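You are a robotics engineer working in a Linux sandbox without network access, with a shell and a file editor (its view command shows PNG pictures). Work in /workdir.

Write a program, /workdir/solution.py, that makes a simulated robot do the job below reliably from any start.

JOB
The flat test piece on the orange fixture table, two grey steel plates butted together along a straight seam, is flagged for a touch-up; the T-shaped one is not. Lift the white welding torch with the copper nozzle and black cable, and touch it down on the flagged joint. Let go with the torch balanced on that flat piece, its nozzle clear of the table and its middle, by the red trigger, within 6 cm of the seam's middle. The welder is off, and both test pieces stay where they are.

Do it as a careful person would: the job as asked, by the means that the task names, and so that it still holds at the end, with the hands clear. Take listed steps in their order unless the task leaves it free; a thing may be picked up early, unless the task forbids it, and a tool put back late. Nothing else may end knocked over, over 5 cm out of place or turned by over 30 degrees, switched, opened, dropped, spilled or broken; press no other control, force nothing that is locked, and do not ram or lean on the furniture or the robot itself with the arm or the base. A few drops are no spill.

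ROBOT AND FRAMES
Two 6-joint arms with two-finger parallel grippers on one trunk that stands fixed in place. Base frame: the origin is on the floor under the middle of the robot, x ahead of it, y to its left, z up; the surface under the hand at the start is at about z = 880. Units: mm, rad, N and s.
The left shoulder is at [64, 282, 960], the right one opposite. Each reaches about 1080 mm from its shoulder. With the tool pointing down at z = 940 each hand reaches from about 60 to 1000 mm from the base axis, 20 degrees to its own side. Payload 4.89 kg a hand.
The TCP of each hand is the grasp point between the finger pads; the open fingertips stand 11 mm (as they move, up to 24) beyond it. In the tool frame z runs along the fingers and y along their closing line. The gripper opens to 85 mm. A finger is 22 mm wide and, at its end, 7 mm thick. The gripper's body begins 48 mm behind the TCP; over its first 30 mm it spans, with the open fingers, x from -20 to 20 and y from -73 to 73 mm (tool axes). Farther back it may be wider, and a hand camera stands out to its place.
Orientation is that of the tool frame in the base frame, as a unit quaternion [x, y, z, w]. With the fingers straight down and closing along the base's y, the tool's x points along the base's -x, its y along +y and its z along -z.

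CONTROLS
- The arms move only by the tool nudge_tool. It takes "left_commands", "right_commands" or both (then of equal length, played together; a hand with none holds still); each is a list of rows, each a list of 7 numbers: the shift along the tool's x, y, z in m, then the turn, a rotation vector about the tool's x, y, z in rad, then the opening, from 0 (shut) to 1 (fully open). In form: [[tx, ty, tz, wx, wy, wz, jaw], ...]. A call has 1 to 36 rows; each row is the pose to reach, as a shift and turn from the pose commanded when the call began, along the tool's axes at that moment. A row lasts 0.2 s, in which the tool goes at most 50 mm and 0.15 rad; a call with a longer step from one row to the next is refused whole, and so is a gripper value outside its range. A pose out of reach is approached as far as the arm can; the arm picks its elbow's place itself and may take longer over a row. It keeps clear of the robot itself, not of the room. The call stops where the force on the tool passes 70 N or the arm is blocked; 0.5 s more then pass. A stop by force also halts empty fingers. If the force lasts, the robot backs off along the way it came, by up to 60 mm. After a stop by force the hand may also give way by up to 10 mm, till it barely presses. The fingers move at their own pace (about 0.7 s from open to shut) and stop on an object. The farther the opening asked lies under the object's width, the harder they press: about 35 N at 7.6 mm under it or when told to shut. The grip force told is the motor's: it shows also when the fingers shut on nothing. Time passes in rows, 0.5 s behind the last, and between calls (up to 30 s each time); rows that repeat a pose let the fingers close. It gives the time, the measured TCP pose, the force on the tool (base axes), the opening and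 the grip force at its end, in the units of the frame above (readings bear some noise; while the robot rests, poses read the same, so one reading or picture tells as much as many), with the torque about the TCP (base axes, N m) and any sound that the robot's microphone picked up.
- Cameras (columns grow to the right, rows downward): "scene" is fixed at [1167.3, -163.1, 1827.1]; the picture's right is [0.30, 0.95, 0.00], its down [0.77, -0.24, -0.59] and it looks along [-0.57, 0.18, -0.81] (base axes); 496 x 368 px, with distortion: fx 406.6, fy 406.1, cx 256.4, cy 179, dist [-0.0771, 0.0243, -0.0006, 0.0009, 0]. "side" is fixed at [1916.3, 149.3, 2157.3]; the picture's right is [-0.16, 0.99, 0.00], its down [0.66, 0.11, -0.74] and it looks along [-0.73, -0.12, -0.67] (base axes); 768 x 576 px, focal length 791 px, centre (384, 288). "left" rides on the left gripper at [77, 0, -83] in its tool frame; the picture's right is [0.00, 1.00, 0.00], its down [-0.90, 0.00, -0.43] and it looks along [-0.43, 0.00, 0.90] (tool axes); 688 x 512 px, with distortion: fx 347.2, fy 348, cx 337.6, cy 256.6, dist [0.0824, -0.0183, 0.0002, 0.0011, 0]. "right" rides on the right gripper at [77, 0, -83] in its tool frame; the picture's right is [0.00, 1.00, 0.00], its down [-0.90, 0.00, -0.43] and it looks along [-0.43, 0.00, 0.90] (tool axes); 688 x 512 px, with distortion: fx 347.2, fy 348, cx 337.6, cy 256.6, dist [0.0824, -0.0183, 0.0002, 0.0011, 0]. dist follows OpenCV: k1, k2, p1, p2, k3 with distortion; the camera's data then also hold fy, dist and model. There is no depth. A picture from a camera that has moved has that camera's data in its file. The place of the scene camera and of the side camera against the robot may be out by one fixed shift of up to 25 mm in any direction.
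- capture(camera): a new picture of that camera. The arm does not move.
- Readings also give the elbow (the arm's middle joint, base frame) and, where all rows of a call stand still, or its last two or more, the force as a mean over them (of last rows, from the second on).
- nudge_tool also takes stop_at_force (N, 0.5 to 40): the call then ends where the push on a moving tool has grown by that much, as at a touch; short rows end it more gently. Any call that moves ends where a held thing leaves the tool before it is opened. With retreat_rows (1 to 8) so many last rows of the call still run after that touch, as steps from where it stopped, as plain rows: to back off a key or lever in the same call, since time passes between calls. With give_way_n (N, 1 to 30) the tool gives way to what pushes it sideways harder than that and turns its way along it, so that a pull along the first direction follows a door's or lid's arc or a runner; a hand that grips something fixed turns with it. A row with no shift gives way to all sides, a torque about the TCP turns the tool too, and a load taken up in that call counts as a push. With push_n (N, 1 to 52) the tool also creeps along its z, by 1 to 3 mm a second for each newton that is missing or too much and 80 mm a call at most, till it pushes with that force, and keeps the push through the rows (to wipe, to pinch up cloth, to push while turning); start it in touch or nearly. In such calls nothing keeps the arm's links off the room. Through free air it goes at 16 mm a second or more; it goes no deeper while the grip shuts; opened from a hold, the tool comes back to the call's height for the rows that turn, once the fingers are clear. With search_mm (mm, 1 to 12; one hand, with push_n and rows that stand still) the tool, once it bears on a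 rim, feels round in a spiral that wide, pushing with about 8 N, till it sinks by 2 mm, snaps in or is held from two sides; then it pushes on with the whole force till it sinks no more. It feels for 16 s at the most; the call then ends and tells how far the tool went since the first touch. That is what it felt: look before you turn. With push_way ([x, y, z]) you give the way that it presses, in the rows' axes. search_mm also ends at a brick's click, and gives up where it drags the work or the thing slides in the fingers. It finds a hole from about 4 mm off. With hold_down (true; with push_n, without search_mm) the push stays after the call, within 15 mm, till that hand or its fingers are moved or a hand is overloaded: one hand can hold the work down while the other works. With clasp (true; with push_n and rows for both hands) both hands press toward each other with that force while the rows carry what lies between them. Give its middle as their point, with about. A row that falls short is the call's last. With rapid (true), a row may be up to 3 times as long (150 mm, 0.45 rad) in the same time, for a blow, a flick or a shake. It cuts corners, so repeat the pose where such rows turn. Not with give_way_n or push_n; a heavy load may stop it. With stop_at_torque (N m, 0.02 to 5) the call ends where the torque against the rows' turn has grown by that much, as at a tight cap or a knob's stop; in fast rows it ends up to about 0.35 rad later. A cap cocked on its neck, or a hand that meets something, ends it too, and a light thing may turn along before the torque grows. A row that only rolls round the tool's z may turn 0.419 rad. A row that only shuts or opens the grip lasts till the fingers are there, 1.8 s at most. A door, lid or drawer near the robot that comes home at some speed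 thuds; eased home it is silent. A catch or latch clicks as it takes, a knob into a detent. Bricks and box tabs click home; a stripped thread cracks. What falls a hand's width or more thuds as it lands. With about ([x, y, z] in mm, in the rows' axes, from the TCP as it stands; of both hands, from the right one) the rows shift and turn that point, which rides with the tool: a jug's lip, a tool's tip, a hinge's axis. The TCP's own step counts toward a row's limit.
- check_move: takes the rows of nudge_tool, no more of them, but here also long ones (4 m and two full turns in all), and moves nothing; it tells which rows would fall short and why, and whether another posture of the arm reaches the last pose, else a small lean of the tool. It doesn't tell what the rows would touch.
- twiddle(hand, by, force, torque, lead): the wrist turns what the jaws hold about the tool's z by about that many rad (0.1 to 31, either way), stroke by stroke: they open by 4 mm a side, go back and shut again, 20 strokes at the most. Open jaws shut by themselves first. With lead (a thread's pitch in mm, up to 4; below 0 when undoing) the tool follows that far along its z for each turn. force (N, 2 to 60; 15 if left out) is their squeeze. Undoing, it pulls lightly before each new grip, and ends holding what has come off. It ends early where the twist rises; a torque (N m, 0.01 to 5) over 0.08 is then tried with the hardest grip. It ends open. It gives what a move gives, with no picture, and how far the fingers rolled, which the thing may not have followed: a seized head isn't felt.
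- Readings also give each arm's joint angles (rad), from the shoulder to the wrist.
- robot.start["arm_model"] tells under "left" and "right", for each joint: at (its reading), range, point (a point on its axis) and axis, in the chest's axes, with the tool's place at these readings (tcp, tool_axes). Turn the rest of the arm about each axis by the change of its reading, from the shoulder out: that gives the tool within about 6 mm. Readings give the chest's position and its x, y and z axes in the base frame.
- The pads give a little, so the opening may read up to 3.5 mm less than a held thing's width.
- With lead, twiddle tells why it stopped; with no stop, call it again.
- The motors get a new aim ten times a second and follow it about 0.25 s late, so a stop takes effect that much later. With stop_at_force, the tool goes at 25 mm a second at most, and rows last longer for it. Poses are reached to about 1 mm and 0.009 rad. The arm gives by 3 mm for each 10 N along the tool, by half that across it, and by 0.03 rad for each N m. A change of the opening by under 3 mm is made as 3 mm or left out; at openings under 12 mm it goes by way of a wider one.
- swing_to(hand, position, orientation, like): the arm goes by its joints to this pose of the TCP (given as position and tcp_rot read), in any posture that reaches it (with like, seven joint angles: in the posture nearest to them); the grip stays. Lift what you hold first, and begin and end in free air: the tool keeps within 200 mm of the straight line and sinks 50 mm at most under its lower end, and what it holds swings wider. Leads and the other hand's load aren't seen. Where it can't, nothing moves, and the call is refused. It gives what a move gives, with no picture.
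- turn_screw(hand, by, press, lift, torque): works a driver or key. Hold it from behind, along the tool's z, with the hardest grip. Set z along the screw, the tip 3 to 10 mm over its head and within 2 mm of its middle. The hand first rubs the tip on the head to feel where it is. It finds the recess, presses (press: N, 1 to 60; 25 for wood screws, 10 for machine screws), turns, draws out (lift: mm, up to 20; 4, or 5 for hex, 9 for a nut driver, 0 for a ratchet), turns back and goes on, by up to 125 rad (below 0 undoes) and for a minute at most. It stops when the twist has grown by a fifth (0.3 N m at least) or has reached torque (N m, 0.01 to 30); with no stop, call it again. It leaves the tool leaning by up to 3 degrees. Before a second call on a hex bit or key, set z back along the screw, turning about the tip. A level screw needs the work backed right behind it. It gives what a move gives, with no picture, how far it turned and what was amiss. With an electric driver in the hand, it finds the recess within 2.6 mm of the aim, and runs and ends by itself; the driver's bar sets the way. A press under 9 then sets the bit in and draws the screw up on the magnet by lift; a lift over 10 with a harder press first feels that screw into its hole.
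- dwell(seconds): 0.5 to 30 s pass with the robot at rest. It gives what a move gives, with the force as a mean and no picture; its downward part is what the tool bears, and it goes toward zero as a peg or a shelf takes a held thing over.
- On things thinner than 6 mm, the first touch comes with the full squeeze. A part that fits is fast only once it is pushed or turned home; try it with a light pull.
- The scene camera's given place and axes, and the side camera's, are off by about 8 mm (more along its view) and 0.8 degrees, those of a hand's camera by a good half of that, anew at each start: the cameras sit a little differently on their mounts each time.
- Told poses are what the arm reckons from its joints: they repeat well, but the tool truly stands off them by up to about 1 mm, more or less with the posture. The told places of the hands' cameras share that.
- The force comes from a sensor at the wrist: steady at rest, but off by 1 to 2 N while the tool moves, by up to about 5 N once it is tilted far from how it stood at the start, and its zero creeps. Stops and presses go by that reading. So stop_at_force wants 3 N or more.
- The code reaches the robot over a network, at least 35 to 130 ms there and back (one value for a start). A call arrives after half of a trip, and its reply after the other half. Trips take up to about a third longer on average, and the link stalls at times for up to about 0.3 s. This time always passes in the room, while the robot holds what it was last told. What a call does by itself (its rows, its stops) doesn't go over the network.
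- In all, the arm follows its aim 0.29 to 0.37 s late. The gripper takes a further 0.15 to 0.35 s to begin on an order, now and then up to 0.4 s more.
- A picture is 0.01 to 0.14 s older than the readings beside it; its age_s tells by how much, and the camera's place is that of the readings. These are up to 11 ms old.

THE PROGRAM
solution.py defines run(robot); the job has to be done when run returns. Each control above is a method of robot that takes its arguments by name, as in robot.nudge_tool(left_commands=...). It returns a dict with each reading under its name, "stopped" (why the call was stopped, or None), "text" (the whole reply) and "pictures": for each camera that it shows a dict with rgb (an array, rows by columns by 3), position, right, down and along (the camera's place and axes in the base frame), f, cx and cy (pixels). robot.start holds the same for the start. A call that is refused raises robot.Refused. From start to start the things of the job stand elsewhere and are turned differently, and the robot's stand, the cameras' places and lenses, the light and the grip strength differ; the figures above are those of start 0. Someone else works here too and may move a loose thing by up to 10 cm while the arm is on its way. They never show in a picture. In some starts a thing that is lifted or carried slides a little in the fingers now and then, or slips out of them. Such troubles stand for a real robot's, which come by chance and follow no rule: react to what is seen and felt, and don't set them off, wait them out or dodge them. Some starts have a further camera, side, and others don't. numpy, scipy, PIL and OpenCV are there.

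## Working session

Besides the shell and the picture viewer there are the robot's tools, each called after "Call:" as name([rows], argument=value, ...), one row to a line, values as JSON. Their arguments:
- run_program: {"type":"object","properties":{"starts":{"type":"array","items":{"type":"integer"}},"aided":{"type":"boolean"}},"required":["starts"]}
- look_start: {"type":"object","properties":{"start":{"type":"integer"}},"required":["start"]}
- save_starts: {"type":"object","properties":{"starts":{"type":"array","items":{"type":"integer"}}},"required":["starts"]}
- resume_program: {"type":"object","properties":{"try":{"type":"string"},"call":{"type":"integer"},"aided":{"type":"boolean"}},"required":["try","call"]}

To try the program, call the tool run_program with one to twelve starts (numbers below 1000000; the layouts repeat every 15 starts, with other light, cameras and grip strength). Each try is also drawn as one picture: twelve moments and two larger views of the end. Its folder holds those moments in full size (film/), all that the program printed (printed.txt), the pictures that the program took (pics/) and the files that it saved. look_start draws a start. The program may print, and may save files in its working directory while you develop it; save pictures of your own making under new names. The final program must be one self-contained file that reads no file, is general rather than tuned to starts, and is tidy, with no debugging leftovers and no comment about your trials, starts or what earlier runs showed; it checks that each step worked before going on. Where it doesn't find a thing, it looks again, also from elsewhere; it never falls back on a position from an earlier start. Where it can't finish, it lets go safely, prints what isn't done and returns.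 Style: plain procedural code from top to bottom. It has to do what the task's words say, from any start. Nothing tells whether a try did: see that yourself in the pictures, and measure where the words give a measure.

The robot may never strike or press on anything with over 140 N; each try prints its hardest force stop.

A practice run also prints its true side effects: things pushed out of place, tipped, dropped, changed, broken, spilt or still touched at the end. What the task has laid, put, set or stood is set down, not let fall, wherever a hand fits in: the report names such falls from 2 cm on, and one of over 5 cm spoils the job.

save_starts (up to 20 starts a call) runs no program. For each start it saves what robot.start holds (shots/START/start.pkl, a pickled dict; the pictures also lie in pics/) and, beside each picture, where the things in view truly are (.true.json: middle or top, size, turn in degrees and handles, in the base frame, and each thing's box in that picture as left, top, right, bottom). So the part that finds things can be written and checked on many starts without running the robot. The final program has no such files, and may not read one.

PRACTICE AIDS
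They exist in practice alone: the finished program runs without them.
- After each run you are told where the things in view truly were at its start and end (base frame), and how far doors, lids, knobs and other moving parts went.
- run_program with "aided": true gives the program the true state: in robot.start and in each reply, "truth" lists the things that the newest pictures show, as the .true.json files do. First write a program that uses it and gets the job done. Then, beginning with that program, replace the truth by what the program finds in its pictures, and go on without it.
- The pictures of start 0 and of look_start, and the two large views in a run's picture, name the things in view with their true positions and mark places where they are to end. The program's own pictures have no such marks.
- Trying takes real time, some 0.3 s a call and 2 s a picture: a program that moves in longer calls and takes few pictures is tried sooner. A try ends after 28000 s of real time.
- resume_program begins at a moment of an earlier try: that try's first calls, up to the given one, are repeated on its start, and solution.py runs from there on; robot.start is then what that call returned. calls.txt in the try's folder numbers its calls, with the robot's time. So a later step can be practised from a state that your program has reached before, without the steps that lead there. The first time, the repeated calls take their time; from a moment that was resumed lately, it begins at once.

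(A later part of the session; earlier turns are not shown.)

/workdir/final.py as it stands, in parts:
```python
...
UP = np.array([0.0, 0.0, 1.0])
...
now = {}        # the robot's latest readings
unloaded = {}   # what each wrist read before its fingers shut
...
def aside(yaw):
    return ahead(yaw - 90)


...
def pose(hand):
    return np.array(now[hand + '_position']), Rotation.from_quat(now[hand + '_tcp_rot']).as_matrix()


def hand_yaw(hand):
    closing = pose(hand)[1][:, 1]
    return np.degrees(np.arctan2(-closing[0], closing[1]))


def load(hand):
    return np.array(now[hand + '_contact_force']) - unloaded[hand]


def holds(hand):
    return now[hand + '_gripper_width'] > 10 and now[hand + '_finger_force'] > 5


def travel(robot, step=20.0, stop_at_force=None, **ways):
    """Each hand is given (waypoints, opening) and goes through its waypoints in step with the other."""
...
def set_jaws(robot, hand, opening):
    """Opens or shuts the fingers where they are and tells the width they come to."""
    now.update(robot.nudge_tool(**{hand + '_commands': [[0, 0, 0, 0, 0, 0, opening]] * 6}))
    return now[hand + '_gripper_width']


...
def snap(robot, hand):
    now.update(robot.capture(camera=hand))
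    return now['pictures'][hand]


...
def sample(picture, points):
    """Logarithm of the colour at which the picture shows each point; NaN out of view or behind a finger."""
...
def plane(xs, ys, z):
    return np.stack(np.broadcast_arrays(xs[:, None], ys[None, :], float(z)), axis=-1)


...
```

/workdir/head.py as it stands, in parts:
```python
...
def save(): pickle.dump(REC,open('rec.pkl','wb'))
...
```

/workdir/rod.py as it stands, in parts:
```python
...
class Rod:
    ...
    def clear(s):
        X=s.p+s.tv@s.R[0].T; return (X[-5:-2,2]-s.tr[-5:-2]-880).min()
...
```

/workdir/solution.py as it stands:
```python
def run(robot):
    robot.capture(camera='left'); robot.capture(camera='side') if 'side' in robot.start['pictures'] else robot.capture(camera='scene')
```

```bash
cd /workdir; cat mk.sh; cat dev2.py; cat ov.py; cat rc.py; cat tslide.py
```

```text
cat final.py dev2.py > solution.py; [ -n "$1" ] && echo "$1" >> solution.py; python3 -c "import ast;ast.parse(open('solution.py').read())"


# ---- development wrapper
import pickle as _pk
LOG=open('log.txt','w'); REC=[]; TR={}
def log(*a): print(*a,file=LOG,flush=True)
def _f(v,n=0): return ','.join(f'{x:.{n}f}' for x in np.atleast_1d(v))
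def note(*a): log(*[_f(x,2 if np.abs(x).max()<2 else 0) if isinstance(x,(np.ndarray,list,float,np.floating)) else x for x in a])
def true_torch(T):
    if not all('welding torch'+k in T for k in ('',' nozzle',' trigger')): return None
    t=T['welding torch']; H=np.array(t['handles'][0],float); N=np.array(T['welding torch nozzle']['centre'],float); g=T['welding torch trigger']
    A=np.array([[-228,40,0],[-85.5,29.6,0],[0,-300,0.]]); Bv=np.array([N-H,np.array(t['centre'])-H,300*np.array(g['axis'])*np.sign(np.array(g['axis'])@aside(t['yaw']+130))])
    Q=Rotation.align_vectors(Bv,A,weights=[1,.01,1])[0].as_matrix(); a=Q[:,0]; l=-Q[:,1]
    return dict(H=H,Q=Q,N=N,mid=np.array(t['centre'],float),ypr=np.degrees([np.arctan2(a[1],a[0]),np.arcsin(a[2]),-np.arcsin(l[2])]),clr=(H-252*a-57*l)[2]-890)
class Spy:
    def __init__(s,r): s.r=r; s.start=r.start; s.Refused=r.Refused; s.n=0; s.see(r.start)
    def see(s,r):
        T={t['name']:t for t in r.get('truth',[])}; TR.update(T); return T
    def __getattr__(s,k):
        def f(**a):
            r=getattr(s.r,k)(**a); s.n+=1
            e=dict(n=s.n,call=k,args=a,r={q:v for q,v in r.items() if q not in ('pictures','truth')})
            if k=='capture': e['T']=s.see(r); e['torch']=true_torch(e['T'])
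            REC.append(e); _pk.dump(REC,open('rec.pkl','wb'))
            return r
        return f
def mark(robot,tag,cam='scene'):
    s=f'{tag:6s} c{robot.n} t{now["time_s"]:.0f}'
    for h in ('right','left'):
        if now[h+'_gripper_width']<55: s+=f' {h[0].upper()} {_f(pose(h)[0])} w{now[h+"_gripper_width"]:.0f} F {_f(now[h+"_contact_force"],1)}'
    if 'truth' in robot.start and cam:
        robot.capture(camera=cam); REC[-1]['tag']=tag+'_'; t=REC[-1]['torch']
        if t:
            s+=f" T {_f(t['H'])} ypr {_f(t['ypr'],1)} clr {t['clr']:.0f} nz {t['N'][2]:.0f}"
            if now['right_gripper_width']<50: d=t['Q'].T@(pose('right')[0]-t['H']); s+=f" s{d[0]:.0f} sag{d[2]:.0f} g{now['right_finger_force']:.0f}"
            if t['H'][2]<915 and t['H'][0]<680: s+=f" d {np.linalg.norm(t['mid']-TR['butt joint test piece']['centre']-[0,0,7]):.0f}"
    log(s)
def wrap(name,before=None,after=None):
    g=globals()[name]
    def f(*a,**k):
        if before: before(*a)
        try: r=g(*a,**k)
        except Exception as e:
            if not hasattr(e,'told'): e.told=1; note('fault',name,str(e)[:70],pose('right')[0],pose('left')[0])
            raise
        if after: return after(r,*a) or r
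        return r
    globals()[name]=f
FITS=[]
wrap('fit_torch',after=lambda r,*a:FITS.append(r))
wrap('find_beam',after=lambda r,*a:note('edge',r)); wrap('find_piece',after=lambda r,*a:note('found',r)); wrap('piece_again',after=lambda r,*a:note('again',r))
wrap('torch_in',after=lambda r,*a:note('torch',*r)); wrap('find_torch'); wrap('pick_up',after=lambda r,*a:note('close',*FITS[-1]))
wrap('cable_in',after=lambda r,*a:note('cable',r[0][10],r[1]))
wrap('draw_back',after=lambda r,b,*a:mark(b,'stage')); wrap('take_cable',after=lambda r,b:mark(b,'grip',None)); wrap('grip_offset',before=lambda b:mark(b,'over'),after=lambda r,b:note('hand',*FITS[-1],r))
wrap('swing_over'); wrap('bear_down',after=lambda r,b:mark(b,'press')); wrap('let_cable_go'); wrap('withdraw_right'); wrap('release')
FORCE=[0]
def _rest(r,*a):
    t,m=FITS[-1]; note('rest',t,m,'clr',on_torch(t,UNDERSIDES)[:,2]-on_torch(t,SEAT)[2]+8,r[1])
    if FORCE[0]>0: FORCE[0]-=1; return r[0],'forced'
wrap('check_rest',before=lambda b,*a:mark(b,'free'),after=_rest)
_run=run
def run(robot): _run(Spy(robot))
import sys,re,glob
for d in sorted(sum([glob.glob(f'runs/{p}*') for p in sys.argv[1:]],[]),key=lambda d:int(d.split('start')[1])):
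    out=[]
    for l in open(d+'/log.txt'):
        w=l.split()
        if not w: continue
        if w[0] in('stage','over','press'):
            m=re.search(r' w(\d+) .*?s(-?\d+) sag(-?\d+) g(\d+)',l)
            out.append(f"{w[0][0]}{m[3]}"+(f" g{m[4]} s{m[2]}" if w[0]=='press' else '') if m else w[0][0]+'?')
        elif w[0]=='fault' and w[1]!='None': out.append('| FAULT '+w[1]+' '+' '.join(w[2:]).replace('a move was stopped','')[:75]+' |')
        elif w[0]=='free':
            m=re.search(r'ypr (\S+) clr (-?\d+) nz (\d+)( d \d+)?',l); out.append('free '+(m[0] if m else '?'))
        elif w[0]=='rest': out.append('est '+' '.join(w[2:])[:60]+' |')
    s=int(d.split('start')[1]); print(d[5:8],s,f'L{s%15}',' '.join(out))
import pickle,numpy as np,sys
R=pickle.load(open(f'runs/{sys.argv[1]}/rec.pkl','rb')); h=sys.argv[4]
for e in R[int(sys.argv[2])-1:int(sys.argv[3])]:
    r=e['r']; a=e['args']
    if h+'_position' in r: print(e['n'],e['call'][:3],len(a.get(h+'_commands',[])),np.round(r[h+'_position']),r[h+'_gripper_width'],r[h+'_finger_force'],r[h+'_contact_force'],r['time_s'],(r['stopped'] or '')[:50])
import sys,glob,json,pickle,time,numpy as np
from PIL import Image
exec(open('final.py').read())
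def load_pic(f):
    j={k:np.array(v) if isinstance(v,list) else v for k,v in json.load(open(f)).items()}; j['rgb']=np.array(Image.open(f[:-4]+'png').convert('RGB')); return j
SKIN = np.array([(x, 17 * np.sin(a), 17 * np.cos(a)) for x in np.arange(-70, 56, 2.0) for a in np.linspace(-0.7, 0.7, 13)])
def markings(picture, poses):
    shade = sample(picture, poses[:, None, :3] + SKIN @ torch_axes(poses).transpose(0, 2, 1))[..., 1]
    shade = np.nan_to_num(shade - np.nanmean(shade, axis=1, keepdims=True))
    return shade / (np.linalg.norm(shade, axis=1, keepdims=True)+1e-6)
def cem(score,guess,spread):
    rng = np.random.default_rng(0)
    mean, cover = np.array(guess, float), np.diag(np.square(spread))
    for gap in np.geomspace(7, 1.5, 16):
        poses = rng.multivariate_normal(mean, cover, 400)
        best = poses[np.argsort(score(poses))[-40:]]
        cover = 0.35 * cover + 0.65 * (best - mean).T @ (best - mean) / len(best)
        mean = best.mean(axis=0)
    return mean, score(mean[None])[0]
for d in sorted(sum([glob.glob(f'runs/{p}*') for p in sys.argv[1:]],[])):
    R=pickle.load(open(d+'/rec.pkl','rb')); fs=sorted(glob.glob(d+'/pics/*_right.json'))[1:]; k=0; T=None; ref=None
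    for e in R:
        now.update(e['r'])
        if now.get('right_gripper_width',0)>50: ref=None
        if e['call']!='capture': continue
        if e.get('tag'): T=e['torch']
        if e['args']['camera']!='right': continue
        f=fs[k]; k+=1
        if not holds('right'): continue
        pic=load_pic(f); p,yaw=pose('right')[0],hand_yaw('right'); true=(T['Q'].T@(p-T['H']))[[0,2]] if T else np.zeros(2)*np.nan
        if ref is None: ref=markings(pic,np.array([[*(p-12*UP),yaw,0,0]]))[0]; t0=true; continue
        t=time.time(); q,m=cem(lambda poses:markings(pic,poses)@ref,[*(p-16*UP),yaw,8,10],[6,6,8,2,5,3])
        print(d[5:],'true',np.round(true-t0,1),'est',np.round(((p-q[:3])@torch_axes(q))[[0,2]]-[0,12],1),'pitch',np.round(T['ypr'][1],1) if T else None,np.round(q[4:],1),round(m,2),round(time.time()-t,1))
```

```bash
cd /workdir; python3 rc.py 044_start124 26 60 left; cat runs/044_start124/log.txt | head -30; ls runs/044_start124 runs/044_start124/film; python3 ov.py 044
```

```text
27 nud 11 [ 809.  262. 1141.] 85.1 0.2 [0.4, 2.0, -0.8] 57.6 
29 nud 5 [ 810.  153. 1139.] 85.1 0.1 [1.0, 2.0, -0.6] 59.5 
31 nud 6 [ 895.   99. 1048.] 61.1 0.0 [0.5, 1.0, -1.2] 61.9 
32 nud 6 [919.  88. 994.] 61.1 0.1 [0.1, 0.5, -0.7] 65.5 
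33 nud 6 [919.  88. 994.] 14.4 27.5 [-0.9, 0.8, -0.9] 68.0 
34 nud 26 [ 862.  499. 1061.] 25.6 27.8 [7.1, -12.5, -1.8] 74.0 
37 nud 15 [ 881.  322. 1004.] 24.8 20.3 [-3.5, -1.0, 4.2] 78.2 
38 nud 6 [878. 316. 977.] 15.2 20.8 [3.4, 1.3, 3.1] 80.2 
39 nud 0 [878. 316. 976.] 15.2 21.1 [3.0, 1.2, 2.5] 81.5 
40 nud 0 [878. 316. 976.] 14.7 21.3 [3.2, 0.9, 1.8] 82.9 
41 nud 0 [878. 316. 975.] 14.4 21.5 [3.5, 1.0, 1.1] 84.3 
42 nud 0 [877. 316. 975.] 14.4 21.7 [2.9, 0.9, 0.7] 85.7 
43 nud 0 [877. 316. 975.] 14.4 21.0 [2.8, 0.7, 0.7] 87.1 
44 nud 0 [877. 315. 975.] 14.4 21.0 [2.3, 0.5, 0.6] 88.5 
46 nud 6 [877. 315. 976.] 44.0 0.0 [2.3, -0.1, 0.5] 91.2 
47 nud 6 [878. 316. 976.] 60.0 0.1 [0.3, -0.3, 0.8] 93.6 
48 nud 6 [ 877.  315. 1047.] 60.5 0.4 [-1.7, -0.5, -7.1] 95.5 
49 nud 14 [ 652.  541. 1156.] 85.6 0.4 [4.9, -20.2, -14.7] 98.5 stopped in row 12 (left hand): the force on the to
50 nud 6 [ 627.  568. 1165.] 85.6 0.1 [10.6, -27.8, -15.4] 100.0 stopped in row 5 (left hand): the force on the too
51 nud 5 [ 619.  583. 1172.] 85.6 0.2 [15.6, -29.8, -15.6] 101.4 stopped in row 4 (left hand): the force on the too
52 nud 5 [ 619.  591. 1172.] 85.6 0.1 [17.6, -26.8, -15.7] 102.8 stopped in row 4 (left hand): the force on the too
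53 nud 5 [ 618.  595. 1176.] 85.6 0.3 [19.3, -24.6, -15.2] 104.2 stopped in row 4 (left hand): the force on the too
54 nud 4 [ 619.  599. 1179.] 85.6 0.3 [21.9, -25.9, -16.2] 105.5 stopped in row 4 (left hand): the force on the too
55 nud 4 [ 618.  600. 1182.] 85.6 0.3 [21.8, -23.7, -14.6] 106.8 stopped in row 4 (left hand): the force on the too
56 nud 4 [ 619.  601. 1181.] 85.6 0.2 [20.9, -21.2, -13.7] 108.1 stopped in row 4 (left hand): the force on the too
57 nud 4 [ 619.  602. 1182.] 85.6 0.3 [21.8, -21.2, -13.7] 109.4 stopped in row 4 (left hand): the force on the too
edge 612
found 398,-44,888
torch 863,-185,901,81,2,4 0.74
close 862,-186,897,80,0,16 0.73
stage  c21 t49 R 363,39,991 w36 F 11.5,0.5,-13.4 T 362,39,976 ypr 27.6,5.8,10.4 clr 71 nz 960 s2 sag14 g28
again 398,-44,888
cable 919,88,989 1.17
grip   c33 t68 R 363,39,991 w36 F 11.2,0.4,-13.6 L 919,88,994 w14 F -0.9,0.8,-0.9
over   c34 t74 R 431,140,1010 w36 F 7.3,5.4,-11.4 L 862,499,1061 w26 F 7.1,-12.5,-1.8 T 431,138,993 ypr 55.9,13.3,9.2 clr 54 nz 947 s5 sag16 g28
hand 430,139,995,57,15,5 0.43 0.80
press  c44 t88 R 443,21,920 w37 F 5.3,3.6,7.2 L 877,315,975 w14 F 2.3,0.5,0.6 T 444,20,906 ypr 63.4,0.5,5.8 clr 19 nz 908 s0 sag14 g28 d 25
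fault let_cable_go a move was stopped in row 12 (left hand): the force on the tool passed 444,38,941 652,541,1156
fault let_cable_go a move was stopped in row 5 (left hand): the force on the tool passed  444,51,958 627,568,1165
fault let_cable_go a move was stopped in row 4 (left hand): the force on the tool passed  444,62,972 619,583,1172
fault let_cable_go a move was stopped in row 4 (left hand): the force on the tool passed  445,72,980 619,591,1172
fault let_cable_go a move was stopped in row 4 (left hand): the force on the tool passed  445,78,987 618,595,1176
fault let_cable_go a move was stopped in row 4 (left hand): the force on the tool passed  445,85,994 619,599,1179
fault let_cable_go a move was stopped in row 4 (left hand): the force on the tool passed  444,90,999 618,600,1182
fault let_cable_go a move was stopped in row 4 (left hand): the force on the tool passed  443,95,1003 619,601,1181
fault let_cable_go a move was stopped in row 4 (left hand): the force on the tool passed  443,98,1006 619,602,1182
runs/044_start124:
calls.txt
film
film.png
log.txt
pics
printed.txt
rec.pkl
solution.py

runs/044_start124/film:
00_0s.png
01_17s.png
02_27s.png
03_33s.png
04_49s.png
05_54s.png
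06_65s.png
07_74s.png
08_86s.png
09_89s.png
10_101s.png
11_109s.png
044 50 L5 s23 | FAULT swing_over  in row 27 (right hand): the held thing left the too 504,267,1008 933,573,1 | s-6 o-6 p-6 g23 s2 free ypr 80.8,3.3,0.0 clr 4 nz 895 d 26 est 0.71 clr 2,7,15 the torch touches the table | | FAULT pick_up  in row 6 (right hand): the held thing left the tool 561,247,990 600,620,12 | s5 o9 p9 g21 s-3 free ypr 80.3,1.3,-1.1 clr 9 nz 900 d 26 est 0.70 clr 8,11,11 None |
044 53 L8 | FAULT pick_up  in row 7 (right hand): the held thing left the tool 914,-184,991 600,620,1 | | FAULT pick_up  in row 6 (right hand): the held thing left the tool 922,-177,980 600,620,1 | | FAULT pick_up  in row 6 (right hand): the held thing left the tool 929,-180,980 600,620,1 | s11 o16 p13 g40 s-0 free ypr 63.2,1.8,-0.0 clr 8 nz 899 d 24 est 0.64 clr 10,11,11 None |
044 104 L14 | FAULT pick_up  in row 7 (right hand): the held thing left the tool 906,-131,1003 599,621, | | FAULT withdraw_right the right hand fell short of its aim 904,-131,1065 600,620,1200 | | FAULT withdraw_right the right hand fell short of its aim 903,-132,1072 600,620,1200 | | FAULT withdraw_right the right hand fell short of its aim 901,-133,1081 601,620,1200 | s22 | FAULT swing_over  in row 23 (right hand): the held thing left the too 480,177,1009 927,499,1 | s10 o15 p13 g24 s-1 free ypr 65.8,0.3,-0.0 clr 14 nz 904 d 24 est 0.66 clr 16,13,11 None |
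044 112 L7 s15 o28 p32 g26 s4 free ypr 83.7,1.8,-2.9 clr 6 nz 898 d 28 est 0.68 clr 5,10,11 None |
044 113 L8 s14 o17 p14 g31 s2 free ypr 64.6,0.3,-0.0 clr 14 nz 904 d 22 est 0.66 clr 17,15,8 None |
044 114 L9 s19 o22 p27 g33 s-2 free ypr 80.7,0.2,-7.5 clr 8 nz 900 d 27 est 0.65 clr -1,8,10 the torch touches the table | | FAULT pick_up  in row 8 (right hand): the held thing left the tool 525,130,1010 599,620,1 | | FAULT pick_up  in row 8 (right hand): the held thing left the tool 520,145,1010 600,620,1 | s32 | FAULT swing_over  in row 16 (right hand): the held thing left the too 459,173,1008 880,565,1 | s14 o14 p10 g33 s1 free ypr 81.9,-0.1,-4.6 clr 11 nz 902 d 25 est 0.67 clr 7,12,7 None |
044 115 L10 s15 o17 p12 g21 s-1 free ypr 78.4,1.4,-0.6 clr 9 nz 900 d 26 est 0.65 clr 7,10,12 None |
044 121 L1 s23 | FAULT swing_over  in row 23 (right hand): the held thing left the too 442,244,1008 901,507,1 | s9 o14 p10 g22 s-2 free ypr 80.1,0.9,-1.7 clr 10 nz 901 d 28 est 0.69 clr 10,12,9 None |
044 124 L4 s14 o16 p14 g28 s0 | FAULT let_cable_go  in row 12 (left hand): the force on the tool passed 444,38,941 652,541,115 | | FAULT let_cable_go  in row 5 (left hand): the force on the tool passed 444,51,958 627,568,1165 | | FAULT let_cable_go  in row 4 (left hand): the force on the tool passed 444,62,972 619,583,1172 | | FAULT let_cable_go  in row 4 (left hand): the force on the tool passed 445,72,980 619,591,1172 | | FAULT let_cable_go  in row 4 (left hand): the force on the tool passed 445,78,987 618,595,1176 | | FAULT let_cable_go  in row 4 (left hand): the force on the tool passed 445,85,994 619,599,1179 | | FAULT let_cable_go  in row 4 (left hand): the force on the tool passed 444,90,999 618,600,1182 | | FAULT let_cable_go  in row 4 (left hand): the force on the tool passed 443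,95,1003 619,601,118 | | FAULT let_cable_go  in row 4 (left hand): the force on the tool passed 443,98,1006 619,602,118 |
044 126 L6 s14 o17 p12 g28 s-1 free ypr 87.0,1.2,-1.7 clr 9 nz 900 d 34 est 0.70 clr 10,12,9 None |
```

```bash
cd /workdir; cat > x_rel.py <<'EOF'

def run(robot):
    now.update(robot.start)
    unloaded['left']=np.array([0.1,0.5,-0.7])
    def p(t): print(t,np.round(pose('left')[0]),now['left_gripper_width'],now['left_contact_force'],now['left_moment'])
    p('start')
    set_jaws(robot,'left',0.52); p('half')
    set_jaws(robot,'left',1); p('full'); snap(robot,'left')
    position,axes=pose('left'); yaw=hand_yaw('left')
    for side in (SIDES):
        beside=position+side*aside(yaw)
        travel(robot,left=([(beside,axes)],1)); p(f'side {side}'); snap(robot,'left')
        travel(robot,left=([(beside+70*UP,axes)],1)); p('up'); snap(robot,'left')
        if abs(load('left')[2])<3: break
        travel(robot,left=([(beside,axes)],1)); p('down')
SIDES=(0,20,-20,40,-40)
EOF
cat final.py x_rel.py > solution.py; grep -n "" runs/044_start124/calls.txt | sed -n 42,50p | cut -c1-160
```

```text
42:42 85.7 s nudge_tool
43:43 87.1 s nudge_tool
44:44 88.5 s nudge_tool
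45:45 88.6 s capture
46:46 91.2 s nudge_tool
47:47 93.6 s nudge_tool
48:48 95.5 s nudge_tool
49:49 98.5 s nudge_tool
50:50 100.0 s nudge_tool
```

Call:
resume_program(try="044_start124", call=45)

```text
start 124: the program ran to its end; ended at 98 s after 7 calls; force stops 0; side effects: torch is still touched; torch cable is still touched; picture: runs/046_start124/film.png
truly, at the start (base frame, mm): welding torch middle [819.0, -263.0, 896.0], turned -50.0 degrees; butt joint test piece middle [398.0, -45.0, 884.0], turned -132.0 degrees; toggle clamp arm middle [580.0, -485.0, 1013.0], turned to -0.1 degrees (shut -3.0, open 78.0); steel beam workpiece middle [672.0, 165.0, 925.0], turned -90.0 degrees; clamp piston rod middle [490.0, -485.0, 968.0], slid to -0.1 (shut -4.0, open 50.0); T-joint test piece middle [445.0, 340.0, 902.0], turned -90.0 degrees; welding torch nozzle middle [784.0, -403.0, 896.0], turned -50.0 degrees; side pusher pad middle [757.0, -85.0, 930.0], slid to 1.0 (shut -22.0, open 3.0); welding torch trigger middle [830.0, -225.0, 896.0], slid to -0.0 (shut 0.0, open 4.0); clamp piston rod middle [840.0, -485.0, 968.0], slid to -0.1 (shut -4.0, open 50.0); side pusher pad middle [757.0, -565.0, 930.0], slid to 1.0 (shut -22.0, open 3.0); side pusher pad middle [757.0, 375.0, 930.0], slid to 1.0 (shut -22.0, open 3.0); clamp valve lever middle [259.0, -356.0, 848.0], turned to 50.0 degrees (shut -50.0, open 50.0); side pusher valve lever middle [259.0, -201.0, 848.0], turned to 50.0 degrees (shut -50.0, open 50.0); toggle clamp arm middle [930.0, -485.0, 1013.0], turned to -0.1 degrees (shut -3.0, open 78.0); end pusher valve lever middle [259.0, -549.0, 848.0], turned to -50.0 degrees (shut -50.0, open 50.0)
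truly, at the end (base frame, mm): welding torch middle [380.0, -42.0, 908.0], turned -67.0 degrees; butt joint test piece middle [398.0, -45.0, 884.0], turned -132.0 degrees; welding torch trigger middle [401.0, -8.0, 908.0], slid to -0.0 (shut 0.0, open 4.0); side pusher pad middle [757.0, 375.0, 930.0], slid to 1.0 (shut -22.0, open 3.0); steel beam workpiece middle [1022.0, 165.0, 925.0], turned -90.0 degrees; welding torch nozzle middle [306.0, -166.0, 908.0], turned -67.0 degrees; steel beam workpiece middle [672.0, 165.0, 925.0], turned -90.0 degrees; side pusher pad middle [1107.0, 375.0, 930.0], slid to 1.0 (shut -22.0, open 3.0); torch cable middle [1088.0, 233.0, 889.0]; side pusher valve lever middle [259.0, -201.0, 848.0], turned to 50.0 degrees (shut -50.0, open 50.0); T-joint test piece middle [445.0, 340.0, 902.0], turned -90.0 degrees; side pusher pad middle [757.0, -85.0, 930.0], slid to 1.0 (shut -22.0, open 3.0); clamp valve lever middle [259.0, -356.0, 848.0], turned to 50.0 degrees (shut -50.0, open 50.0)
truly, parts that move: toggle clamp arm turns from -3 (shut) to 78 (open) degrees: -0.1 at the start, -0.1 to -0.1 on the way, -0.1 at the end; clamp piston rod slides from -4 (shut) to 50 (open) mm: -0.1 at the start, -0.1 to -0.1 on the way, -0.1 at the end; side pusher pad slides from -22 (shut) to 3 (open) mm: 1 at the start, 0.9 to 1 on the way, 1 at the end; welding torch trigger slides from 0 (shut) to 4 (open) mm: -0 at the start, -0 to -0 on the way, -0 at the end; clamp valve lever turns from -50 (shut) to 50 (open) degrees: 50 at the start, 50 to 50 on the way, 50 at the end; side pusher valve lever turns from -50 (shut) to 50 (open) degrees: 50 at the start, 50 to 50 on the way, 50 at the end; toggle clamp arm turns from -3 (shut) to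 78 (open) degrees: -0.1 at the start, -0.1 to -0.1 on the way, -0.1 at the end; end pusher valve lever turns from -50 (shut) to 50 (open) degrees: -50 at the start, -50 to -50 on the way, -50 at the end
start [877. 316. 975.] 14.4 [2.4, 0.5, 0.8] [-0.1, 0.24, -0.21]
half [878. 315. 976.] 44.0 [2.0, 0.1, 0.4] [-0.16, 0.15, -0.03]
full [877. 316. 975.] 85.1 [2.2, 0.2, 0.9] [-0.19, 0.17, -0.04]
side 0 [877. 316. 975.] 85.1 [2.3, 0.3, 0.9] [-0.18, 0.16, -0.02]
up [ 877.  316. 1044.] 85.1 [0.7, 1.5, -1.3] [-0.19, 0.09, -0.07]
```

```bash
cd /workdir; ls runs/046_start124/pics runs/046_start124/film; python3 -c "
from PIL import Image;import glob
fs=sorted(glob.glob('runs/046_start124/pics/*left.png'))
ims=[Image.open(f).convert('RGB').resize((516,384)) for f in fs]
W=Image.new('RGB',(516*len(ims),384))
for i,m in enumerate(ims): W.paste(m,(516*i,0))
W.save('pics/rel.png')"
```

```text
runs/046_start124/film:
00_0s.png
01_6s.png
02_22s.png
03_27s.png
04_39s.png
05_49s.png
06_60s.png
07_65s.png
08_80s.png
09_86s.png
10_94s.png
11_98s.png

runs/046_start124/pics:
059_scene.json
059_scene.png
063_left.json
063_left.png
065_left.json
065_left.png
067_left.json
067_left.png
```

View /workdir/pics/rel.png

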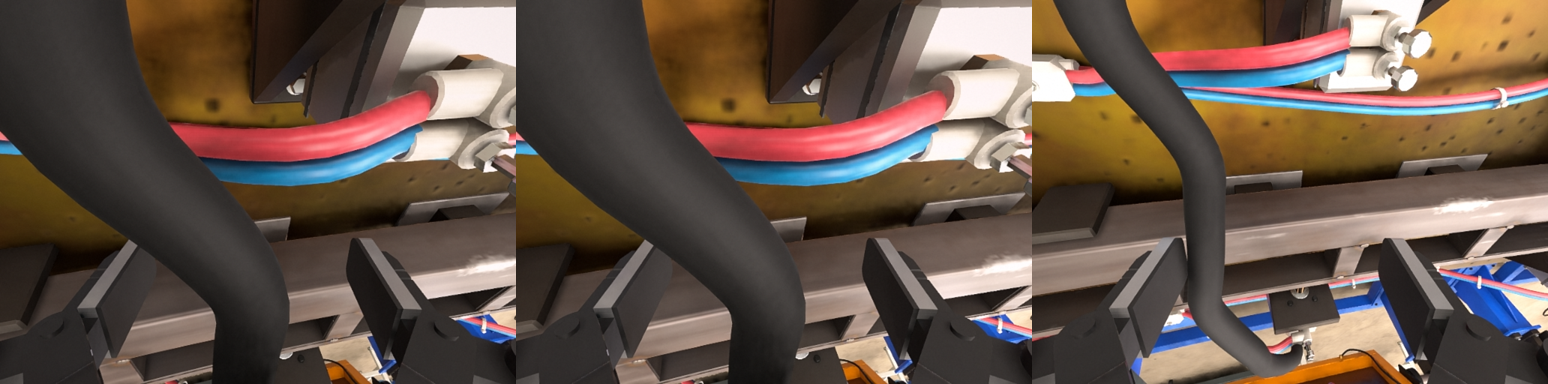

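```bash
cd /workdir; cat > sagtab.py <<'EOF'
import pickle,glob,sys,numpy as np
from scipy.spatial.transform import Rotation
rows=[]
for d in sorted(sum([glob.glob(f'runs/{p}*') for p in sys.argv[1:]],[])):
    try: R=pickle.load(open(d+'/rec.pkl','rb'))
    except Exception: continue
    now={}; w0=None
    for e in R:
        now.update(e['r'])
        if 'right_gripper_width' not in now: continue
        w=now['right_gripper_width']
        if w>50: w0=None
        elif w0 is None: w0=w; f0=now['right_finger_force']
        if e.get('tag')=='stage_' and e.get('torch') and w0:
            t=e['torch']; p=np.array(now['right_position']); s=t['Q'].T@(p-t['H'])
            rows.append((s[2],d[5:],s[0],w0,w,f0,now['right_finger_force'],t['ypr'][1],t['ypr'][2],now['right_contact_force'],now['right_moment']))
for r in sorted(rows): print('%5.1f %s s%4.1f w0 %.1f w %.1f f0 %.0f f %.0f pitch %.1f roll %.1f'%r[:9],r[9],r[10])
EOF
python3 sagtab.py 040 041 042 043 044
```

```text
 -5.6 044_start50 s 1.3 w0 36.8 w 36.0 f0 22 f 22 pitch 8.1 roll 10.4 [8.4, 1.0, -11.4] [0.22, 0.4, -0.14]
  5.3 044_start50 s-1.1 w0 37.1 w 36.4 f0 22 f 20 pitch 8.5 roll 10.9 [11.5, 6.2, -9.6] [0.0, 0.26, 0.45]
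  9.4 044_start121 s 2.8 w0 36.5 w 36.5 f0 22 f 21 pitch 12.6 roll 11.0 [8.1, 2.8, -11.9] [-0.01, 0.33, -0.05]
  9.6 044_start104 s 3.7 w0 36.4 w 36.4 f0 24 f 23 pitch 14.3 roll 10.9 [8.2, 0.5, -11.3] [0.24, 0.43, -0.07]
 11.1 044_start53 s 0.3 w0 36.4 w 36.4 f0 39 f 40 pitch 3.5 roll 9.8 [11.4, 0.4, -12.0] [0.26, 0.0, -0.53]
 13.6 044_start114 s 4.8 w0 36.4 w 36.4 f0 32 f 33 pitch 12.4 roll 10.3 [10.2, 5.1, -11.1] [0.09, 0.17, 0.51]
 14.2 044_start126 s 1.6 w0 36.4 w 36.4 f0 28 f 27 pitch 6.4 roll 10.4 [11.0, 1.6, -12.5] [0.22, 0.13, -0.41]
 14.4 044_start113 s 3.2 w0 36.4 w 36.4 f0 31 f 31 pitch 8.0 roll 10.9 [12.9, 0.2, -12.6] [0.3, 0.32, -0.51]
 14.4 044_start124 s 2.4 w0 36.5 w 36.5 f0 28 f 28 pitch 5.8 roll 10.4 [11.5, 0.5, -13.4] [0.3, 0.08, -0.56]
 14.8 044_start112 s 8.2 w0 36.5 w 36.5 f0 25 f 26 pitch 9.7 roll 12.1 [8.1, 2.0, -11.8] [0.16, 0.12, -0.22]
 15.2 044_start115 s 3.1 w0 36.3 w 36.3 f0 21 f 22 pitch 9.2 roll 12.2 [8.7, 1.2, -12.8] [0.33, 0.08, -0.17]
 19.0 044_start114 s-0.1 w0 36.4 w 36.4 f0 33 f 33 pitch 4.0 roll 11.5 [11.1, 0.4, -12.2] [0.37, -0.12, -0.44]
 22.4 044_start104 s-5.8 w0 37.2 w 36.9 f0 23 f 22 pitch 5.0 roll 13.9 [10.2, 0.9, -10.8] [0.23, -0.08, -0.42]
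 22.8 044_start50 s 6.6 w0 36.4 w 36.4 f0 23 f 23 pitch 10.1 roll 12.7 [11.0, 0.9, -10.8] [0.25, 0.27, -0.34]
 23.5 044_start121 s 6.0 w0 36.5 w 36.5 f0 22 f 22 pitch 11.2 roll 13.3 [6.8, 1.0, -11.1] [0.21, 0.13, -0.13]
 31.9 044_start114 s 2.3 w0 38.8 w 33.6 f0 32 f 27 pitch 8.8 roll 6.9 [10.5, 5.7, -10.4] [0.23, -0.24, 0.28]
```

```bash
cd /workdir; cat > inhand.py <<'EOF'
import sys,glob,json,pickle,numpy as np
from PIL import Image, ImageDraw
exec(open('final.py').read())
def load_pic(f):
    j={k:np.array(v) if isinstance(v,list) else v for k,v in json.load(open(f)).items()}; j['rgb']=np.array(Image.open(f[:-4]+'png').convert('RGB')); return j
def collect(pats):
    out=[]
    for d in sorted(sum([glob.glob(f'runs/{p}*') for p in pats],[])):
        try: R=pickle.load(open(d+'/rec.pkl','rb'))
        except Exception: continue
        fs=sorted(glob.glob(d+'/pics/*_right.json'))[1:]; k=0; T=None; g=0; was=False
        if len(fs)!=sum(e['call']=='capture' and e['args']['camera']=='right' for e in R): continue
        now.clear()
        for e in R:
            now.update(e['r'])
            if e['call']!='capture': T=None
            if 'right_gripper_width' in now:
                h=holds('right'); g+=h and not was; was=h
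            if e['call']!='capture': continue
            if e.get('tag'): T=e['torch']; tag=e['tag']
            if e['args']['camera']!='right': continue
            f=fs[k]; k+=1
            if e.get('torch'): T=e['torch']
            if not holds('right') or not T: continue
            p=pose('right')[0]
            out.append(dict(f=f,run=d[5:],grip=g,tag=tag,now=dict(now),T=T,s=T['Q'].T@(p-T['H'])))
    return out
if __name__=='__main__':
    D=collect(['02','03','04']); print(len(D))
    D.sort(key=lambda e:e['s'][2]); print([round(e['s'][2]) for e in D])
    pick=[D[i] for i in np.linspace(0,len(D)-1,4).astype(int)]+[e for e in D if e['s'][2]>19][::3][:8]
    W=Image.new('RGB',(459*4,341*3))
    for i,e in enumerate(pick[:12]):
        m=Image.open(e['f'][:-4]+'png').convert('RGB').resize((459,341)); ImageDraw.Draw(m).text((5,5),f"{e['run']} {e['tag']} s{e['s'][0]:.0f} sag{e['s'][2]:.0f} p{e['T']['ypr'][1]:.0f}",fill=(0,255,0)); W.paste(m,(459*(i%4),341*(i//4)))
    W.save('pics/inh.png')
EOF
python3 inhand.py
```

```text
Traceback (most recent call last):
  File "/workdir/inhand.py", line 29, in <module>
    D=collect(['02','03','04']); print(len(D))
  File "/workdir/inhand.py", line 12, in collect
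    if len(fs)!=sum(e['call']=='capture' and e['args']['camera']=='right' for e in R): continue
                ~~~^^^^^^^^^^^^^^^^^^^^^^^^^^^^^^^^^^^^^^^^^^^^^^^^^^^^^^^^^^^^^^^^^^
  File "/workdir/inhand.py", line 12, in <genexpr>
    if len(fs)!=sum(e['call']=='capture' and e['args']['camera']=='right' for e in R): continue
                    ~^^^^^^^^
KeyError: 'call'
```

View /workdir/pics/inh.png

```text
The path /workdir/pics/inh.png does not exist. Please provide a valid path.
```

```bash
cd /workdir; sed -i "s/        fs=sorted(glob.glob(d+'\/pics/        if not R or 'call' not in R[0] or 'args' not in R[0]: continue\n&/" inhand.py; python3 inhand.py
```

```text
175
[-6, -3, -3, -3, -2, -2, -2, -2, -2, -2, -1, -1, 0, 0, 1, 4, 5, 6, 6, 7, 8, 8, 9, 9, 9, 9, 9, 9, 9, 9, 9, 9, 9, 9, 9, 9, 9, 9, 9, 9, 10, 10, 10, 10, 10, 10, 10, 10, 11, 11, 11, 11, 11, 11, 11, 11, 11, 11, 11, 12, 12, 12, 12, 12, 12, 12, 12, 12, 12, 12, 12, 12, 12, 12, 12, 12, 12, 12, 12, 12, 12, 12, 13, 13, 13, 13, 13, 13, 13, 13, 13, 13, 13, 13, 13, 13, 13, 13, 13, 13, 14, 14, 14, 14, 14, 14, 14, 14, 14, 14, 14, 14, 14, 14, 14, 14, 14, 15, 15, 15, 15, 15, 16, 16, 16, 16, 16, 16, 16, 16, 16, 16, 16, 16, 16, 16, 16, 17, 17, 17, 17, 17, 17, 17, 17, 17, 17, 17, 17, 17, 18, 18, 18, 18, 18, 18, 19, 20, 21, 21, 21, 22, 22, 22, 23, 23, 23, 24, 25, 25, 26, 26, 28, 29, 33]
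```

View /workdir/pics/inh.png

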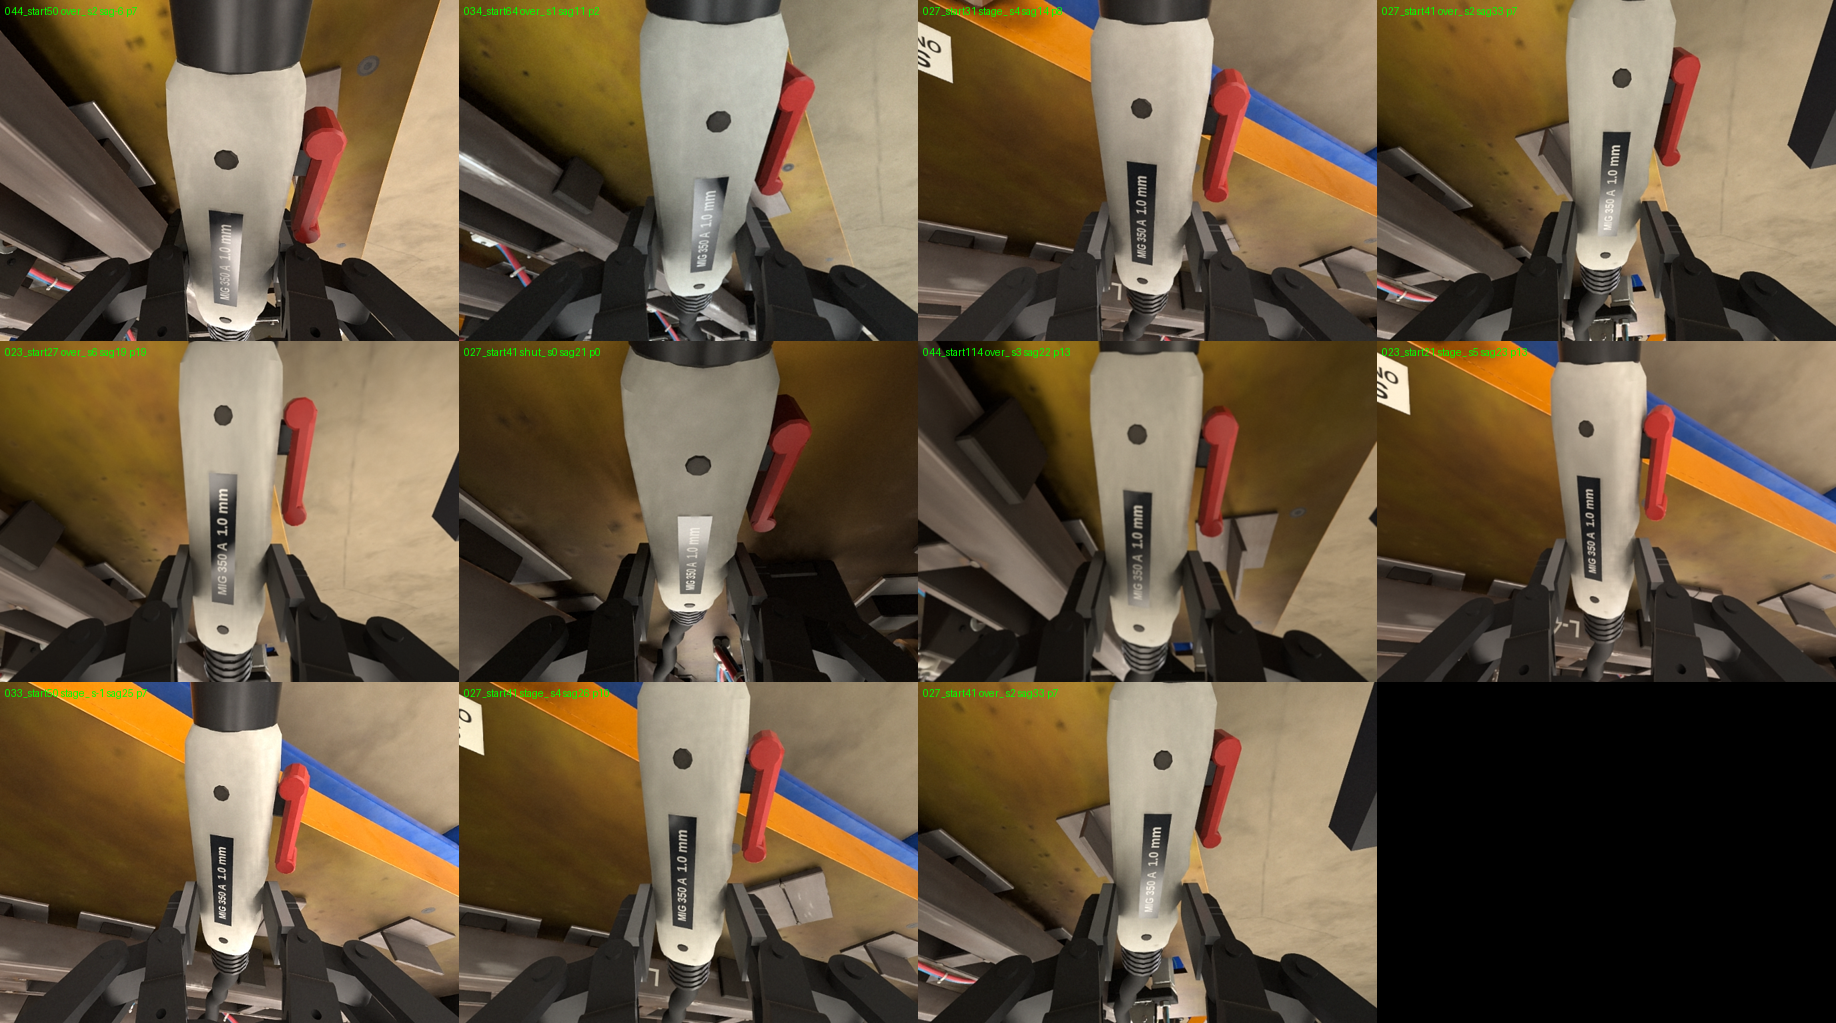

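```bash
cd /workdir; cat > dots.py <<'EOF'
exec(open('inhand.py').read().split("if __name__")[0])
from scipy.optimize import least_squares
D=collect(['02','03','04'])
def proj(p,P):
    ray=P-p['position']; d=ray@p['along']; x,y=ray@p['right']/d,ray@p['down']/d
    k1,k2,p1,p2,k3=p['dist']; r2=x*x+y*y; g=1+r2*(k1+r2*(k2+r2*k3))
    return np.array([(x*g+2*p1*x*y+p2*(r2+2*x*x))*p['f']+p['cx'],(y*g+p1*(r2+2*y*y)+2*p2*x*y)*p['fy']+p['cy']])
out=[]
for e in D:
    p=load_pic(e['f']); g=np.log(p['rgb'][...,1].astype('f4')+12)
    bh=cv2.morphologyEx(cv2.GaussianBlur(g,(0,0),.8),cv2.MORPH_BLACKHAT,np.ones((45,45)))
    res=[]
    for X in ([-52,0,17],[46,0,16]):
        u=proj(p,e['T']['H']+e['T']['Q']@X)
        best=None
        for th in (0.5,0.7,0.35):
            n,lab,st,c=cv2.connectedComponentsWithStats((bh>th).astype('u1'))
            for i in range(1,n):
                x,y,w,h,a=st[i]
                if 40<a<1500 and a>0.65*w*h and 0.4<h/w<1.4 and (w>18)==(X[0]<0) or (X[0]>0 and 40<a<400 and a>.65*w*h and .4<h/w<1.1):
                    dd=np.linalg.norm(c[i]-u)
                    if dd<(70 if X[0]<0 else 45) and (best is None or dd<best[0]-1): best=(dd,c[i],w,h)
        res.append(best)
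    e['dots']=res; p.pop('rgb'); e['cam']=p
print(sum(e['dots'][0] is not None for e in D),sum(e['dots'][1] is not None for e in D))
for k,X in enumerate(([-52,0,17],[46,0,16])):
    E=[e for e in D if e['dots'][k]]
    f=lambda X:np.concatenate([proj(e['cam'],e['T']['H']+e['T']['Q']@X)-e['dots'][k][1] for e in E])
    r=least_squares(f,X,loss='soft_l1',f_scale=8); print(r.x,np.median(abs(r.fun)),'width',np.median([e['dots'][k][2]/e['cam']['f']*((e['T']['H']+e['T']['Q']@r.x-e['cam']['position'])@e['cam']['along']) for e in E]))
pickle.dump(D,open('inh.pkl','wb'))
# unwrapped views
W=[]
for e in D[::18]:
    p=load_pic(e['f']); G=plane(np.arange(-100,80,.33),np.arange(-25,25,.33),17)
    W.append(np.nan_to_num(np.exp(sample(p,e['T']['H']+G@e['T']['Q'].T))-12))
Image.fromarray(np.clip(np.hstack(W),0,255).astype('u1')).save('pics/unw.png')
EOF
python3 dots.py
```

```text
143 158
[-62.65683738  -0.0946028   15.25967529] 9.145158272752752 width 5.810651274760469
[33.07347885 -0.07389866 15.26525274] 8.014526700046815 width 5.686952762649659
```

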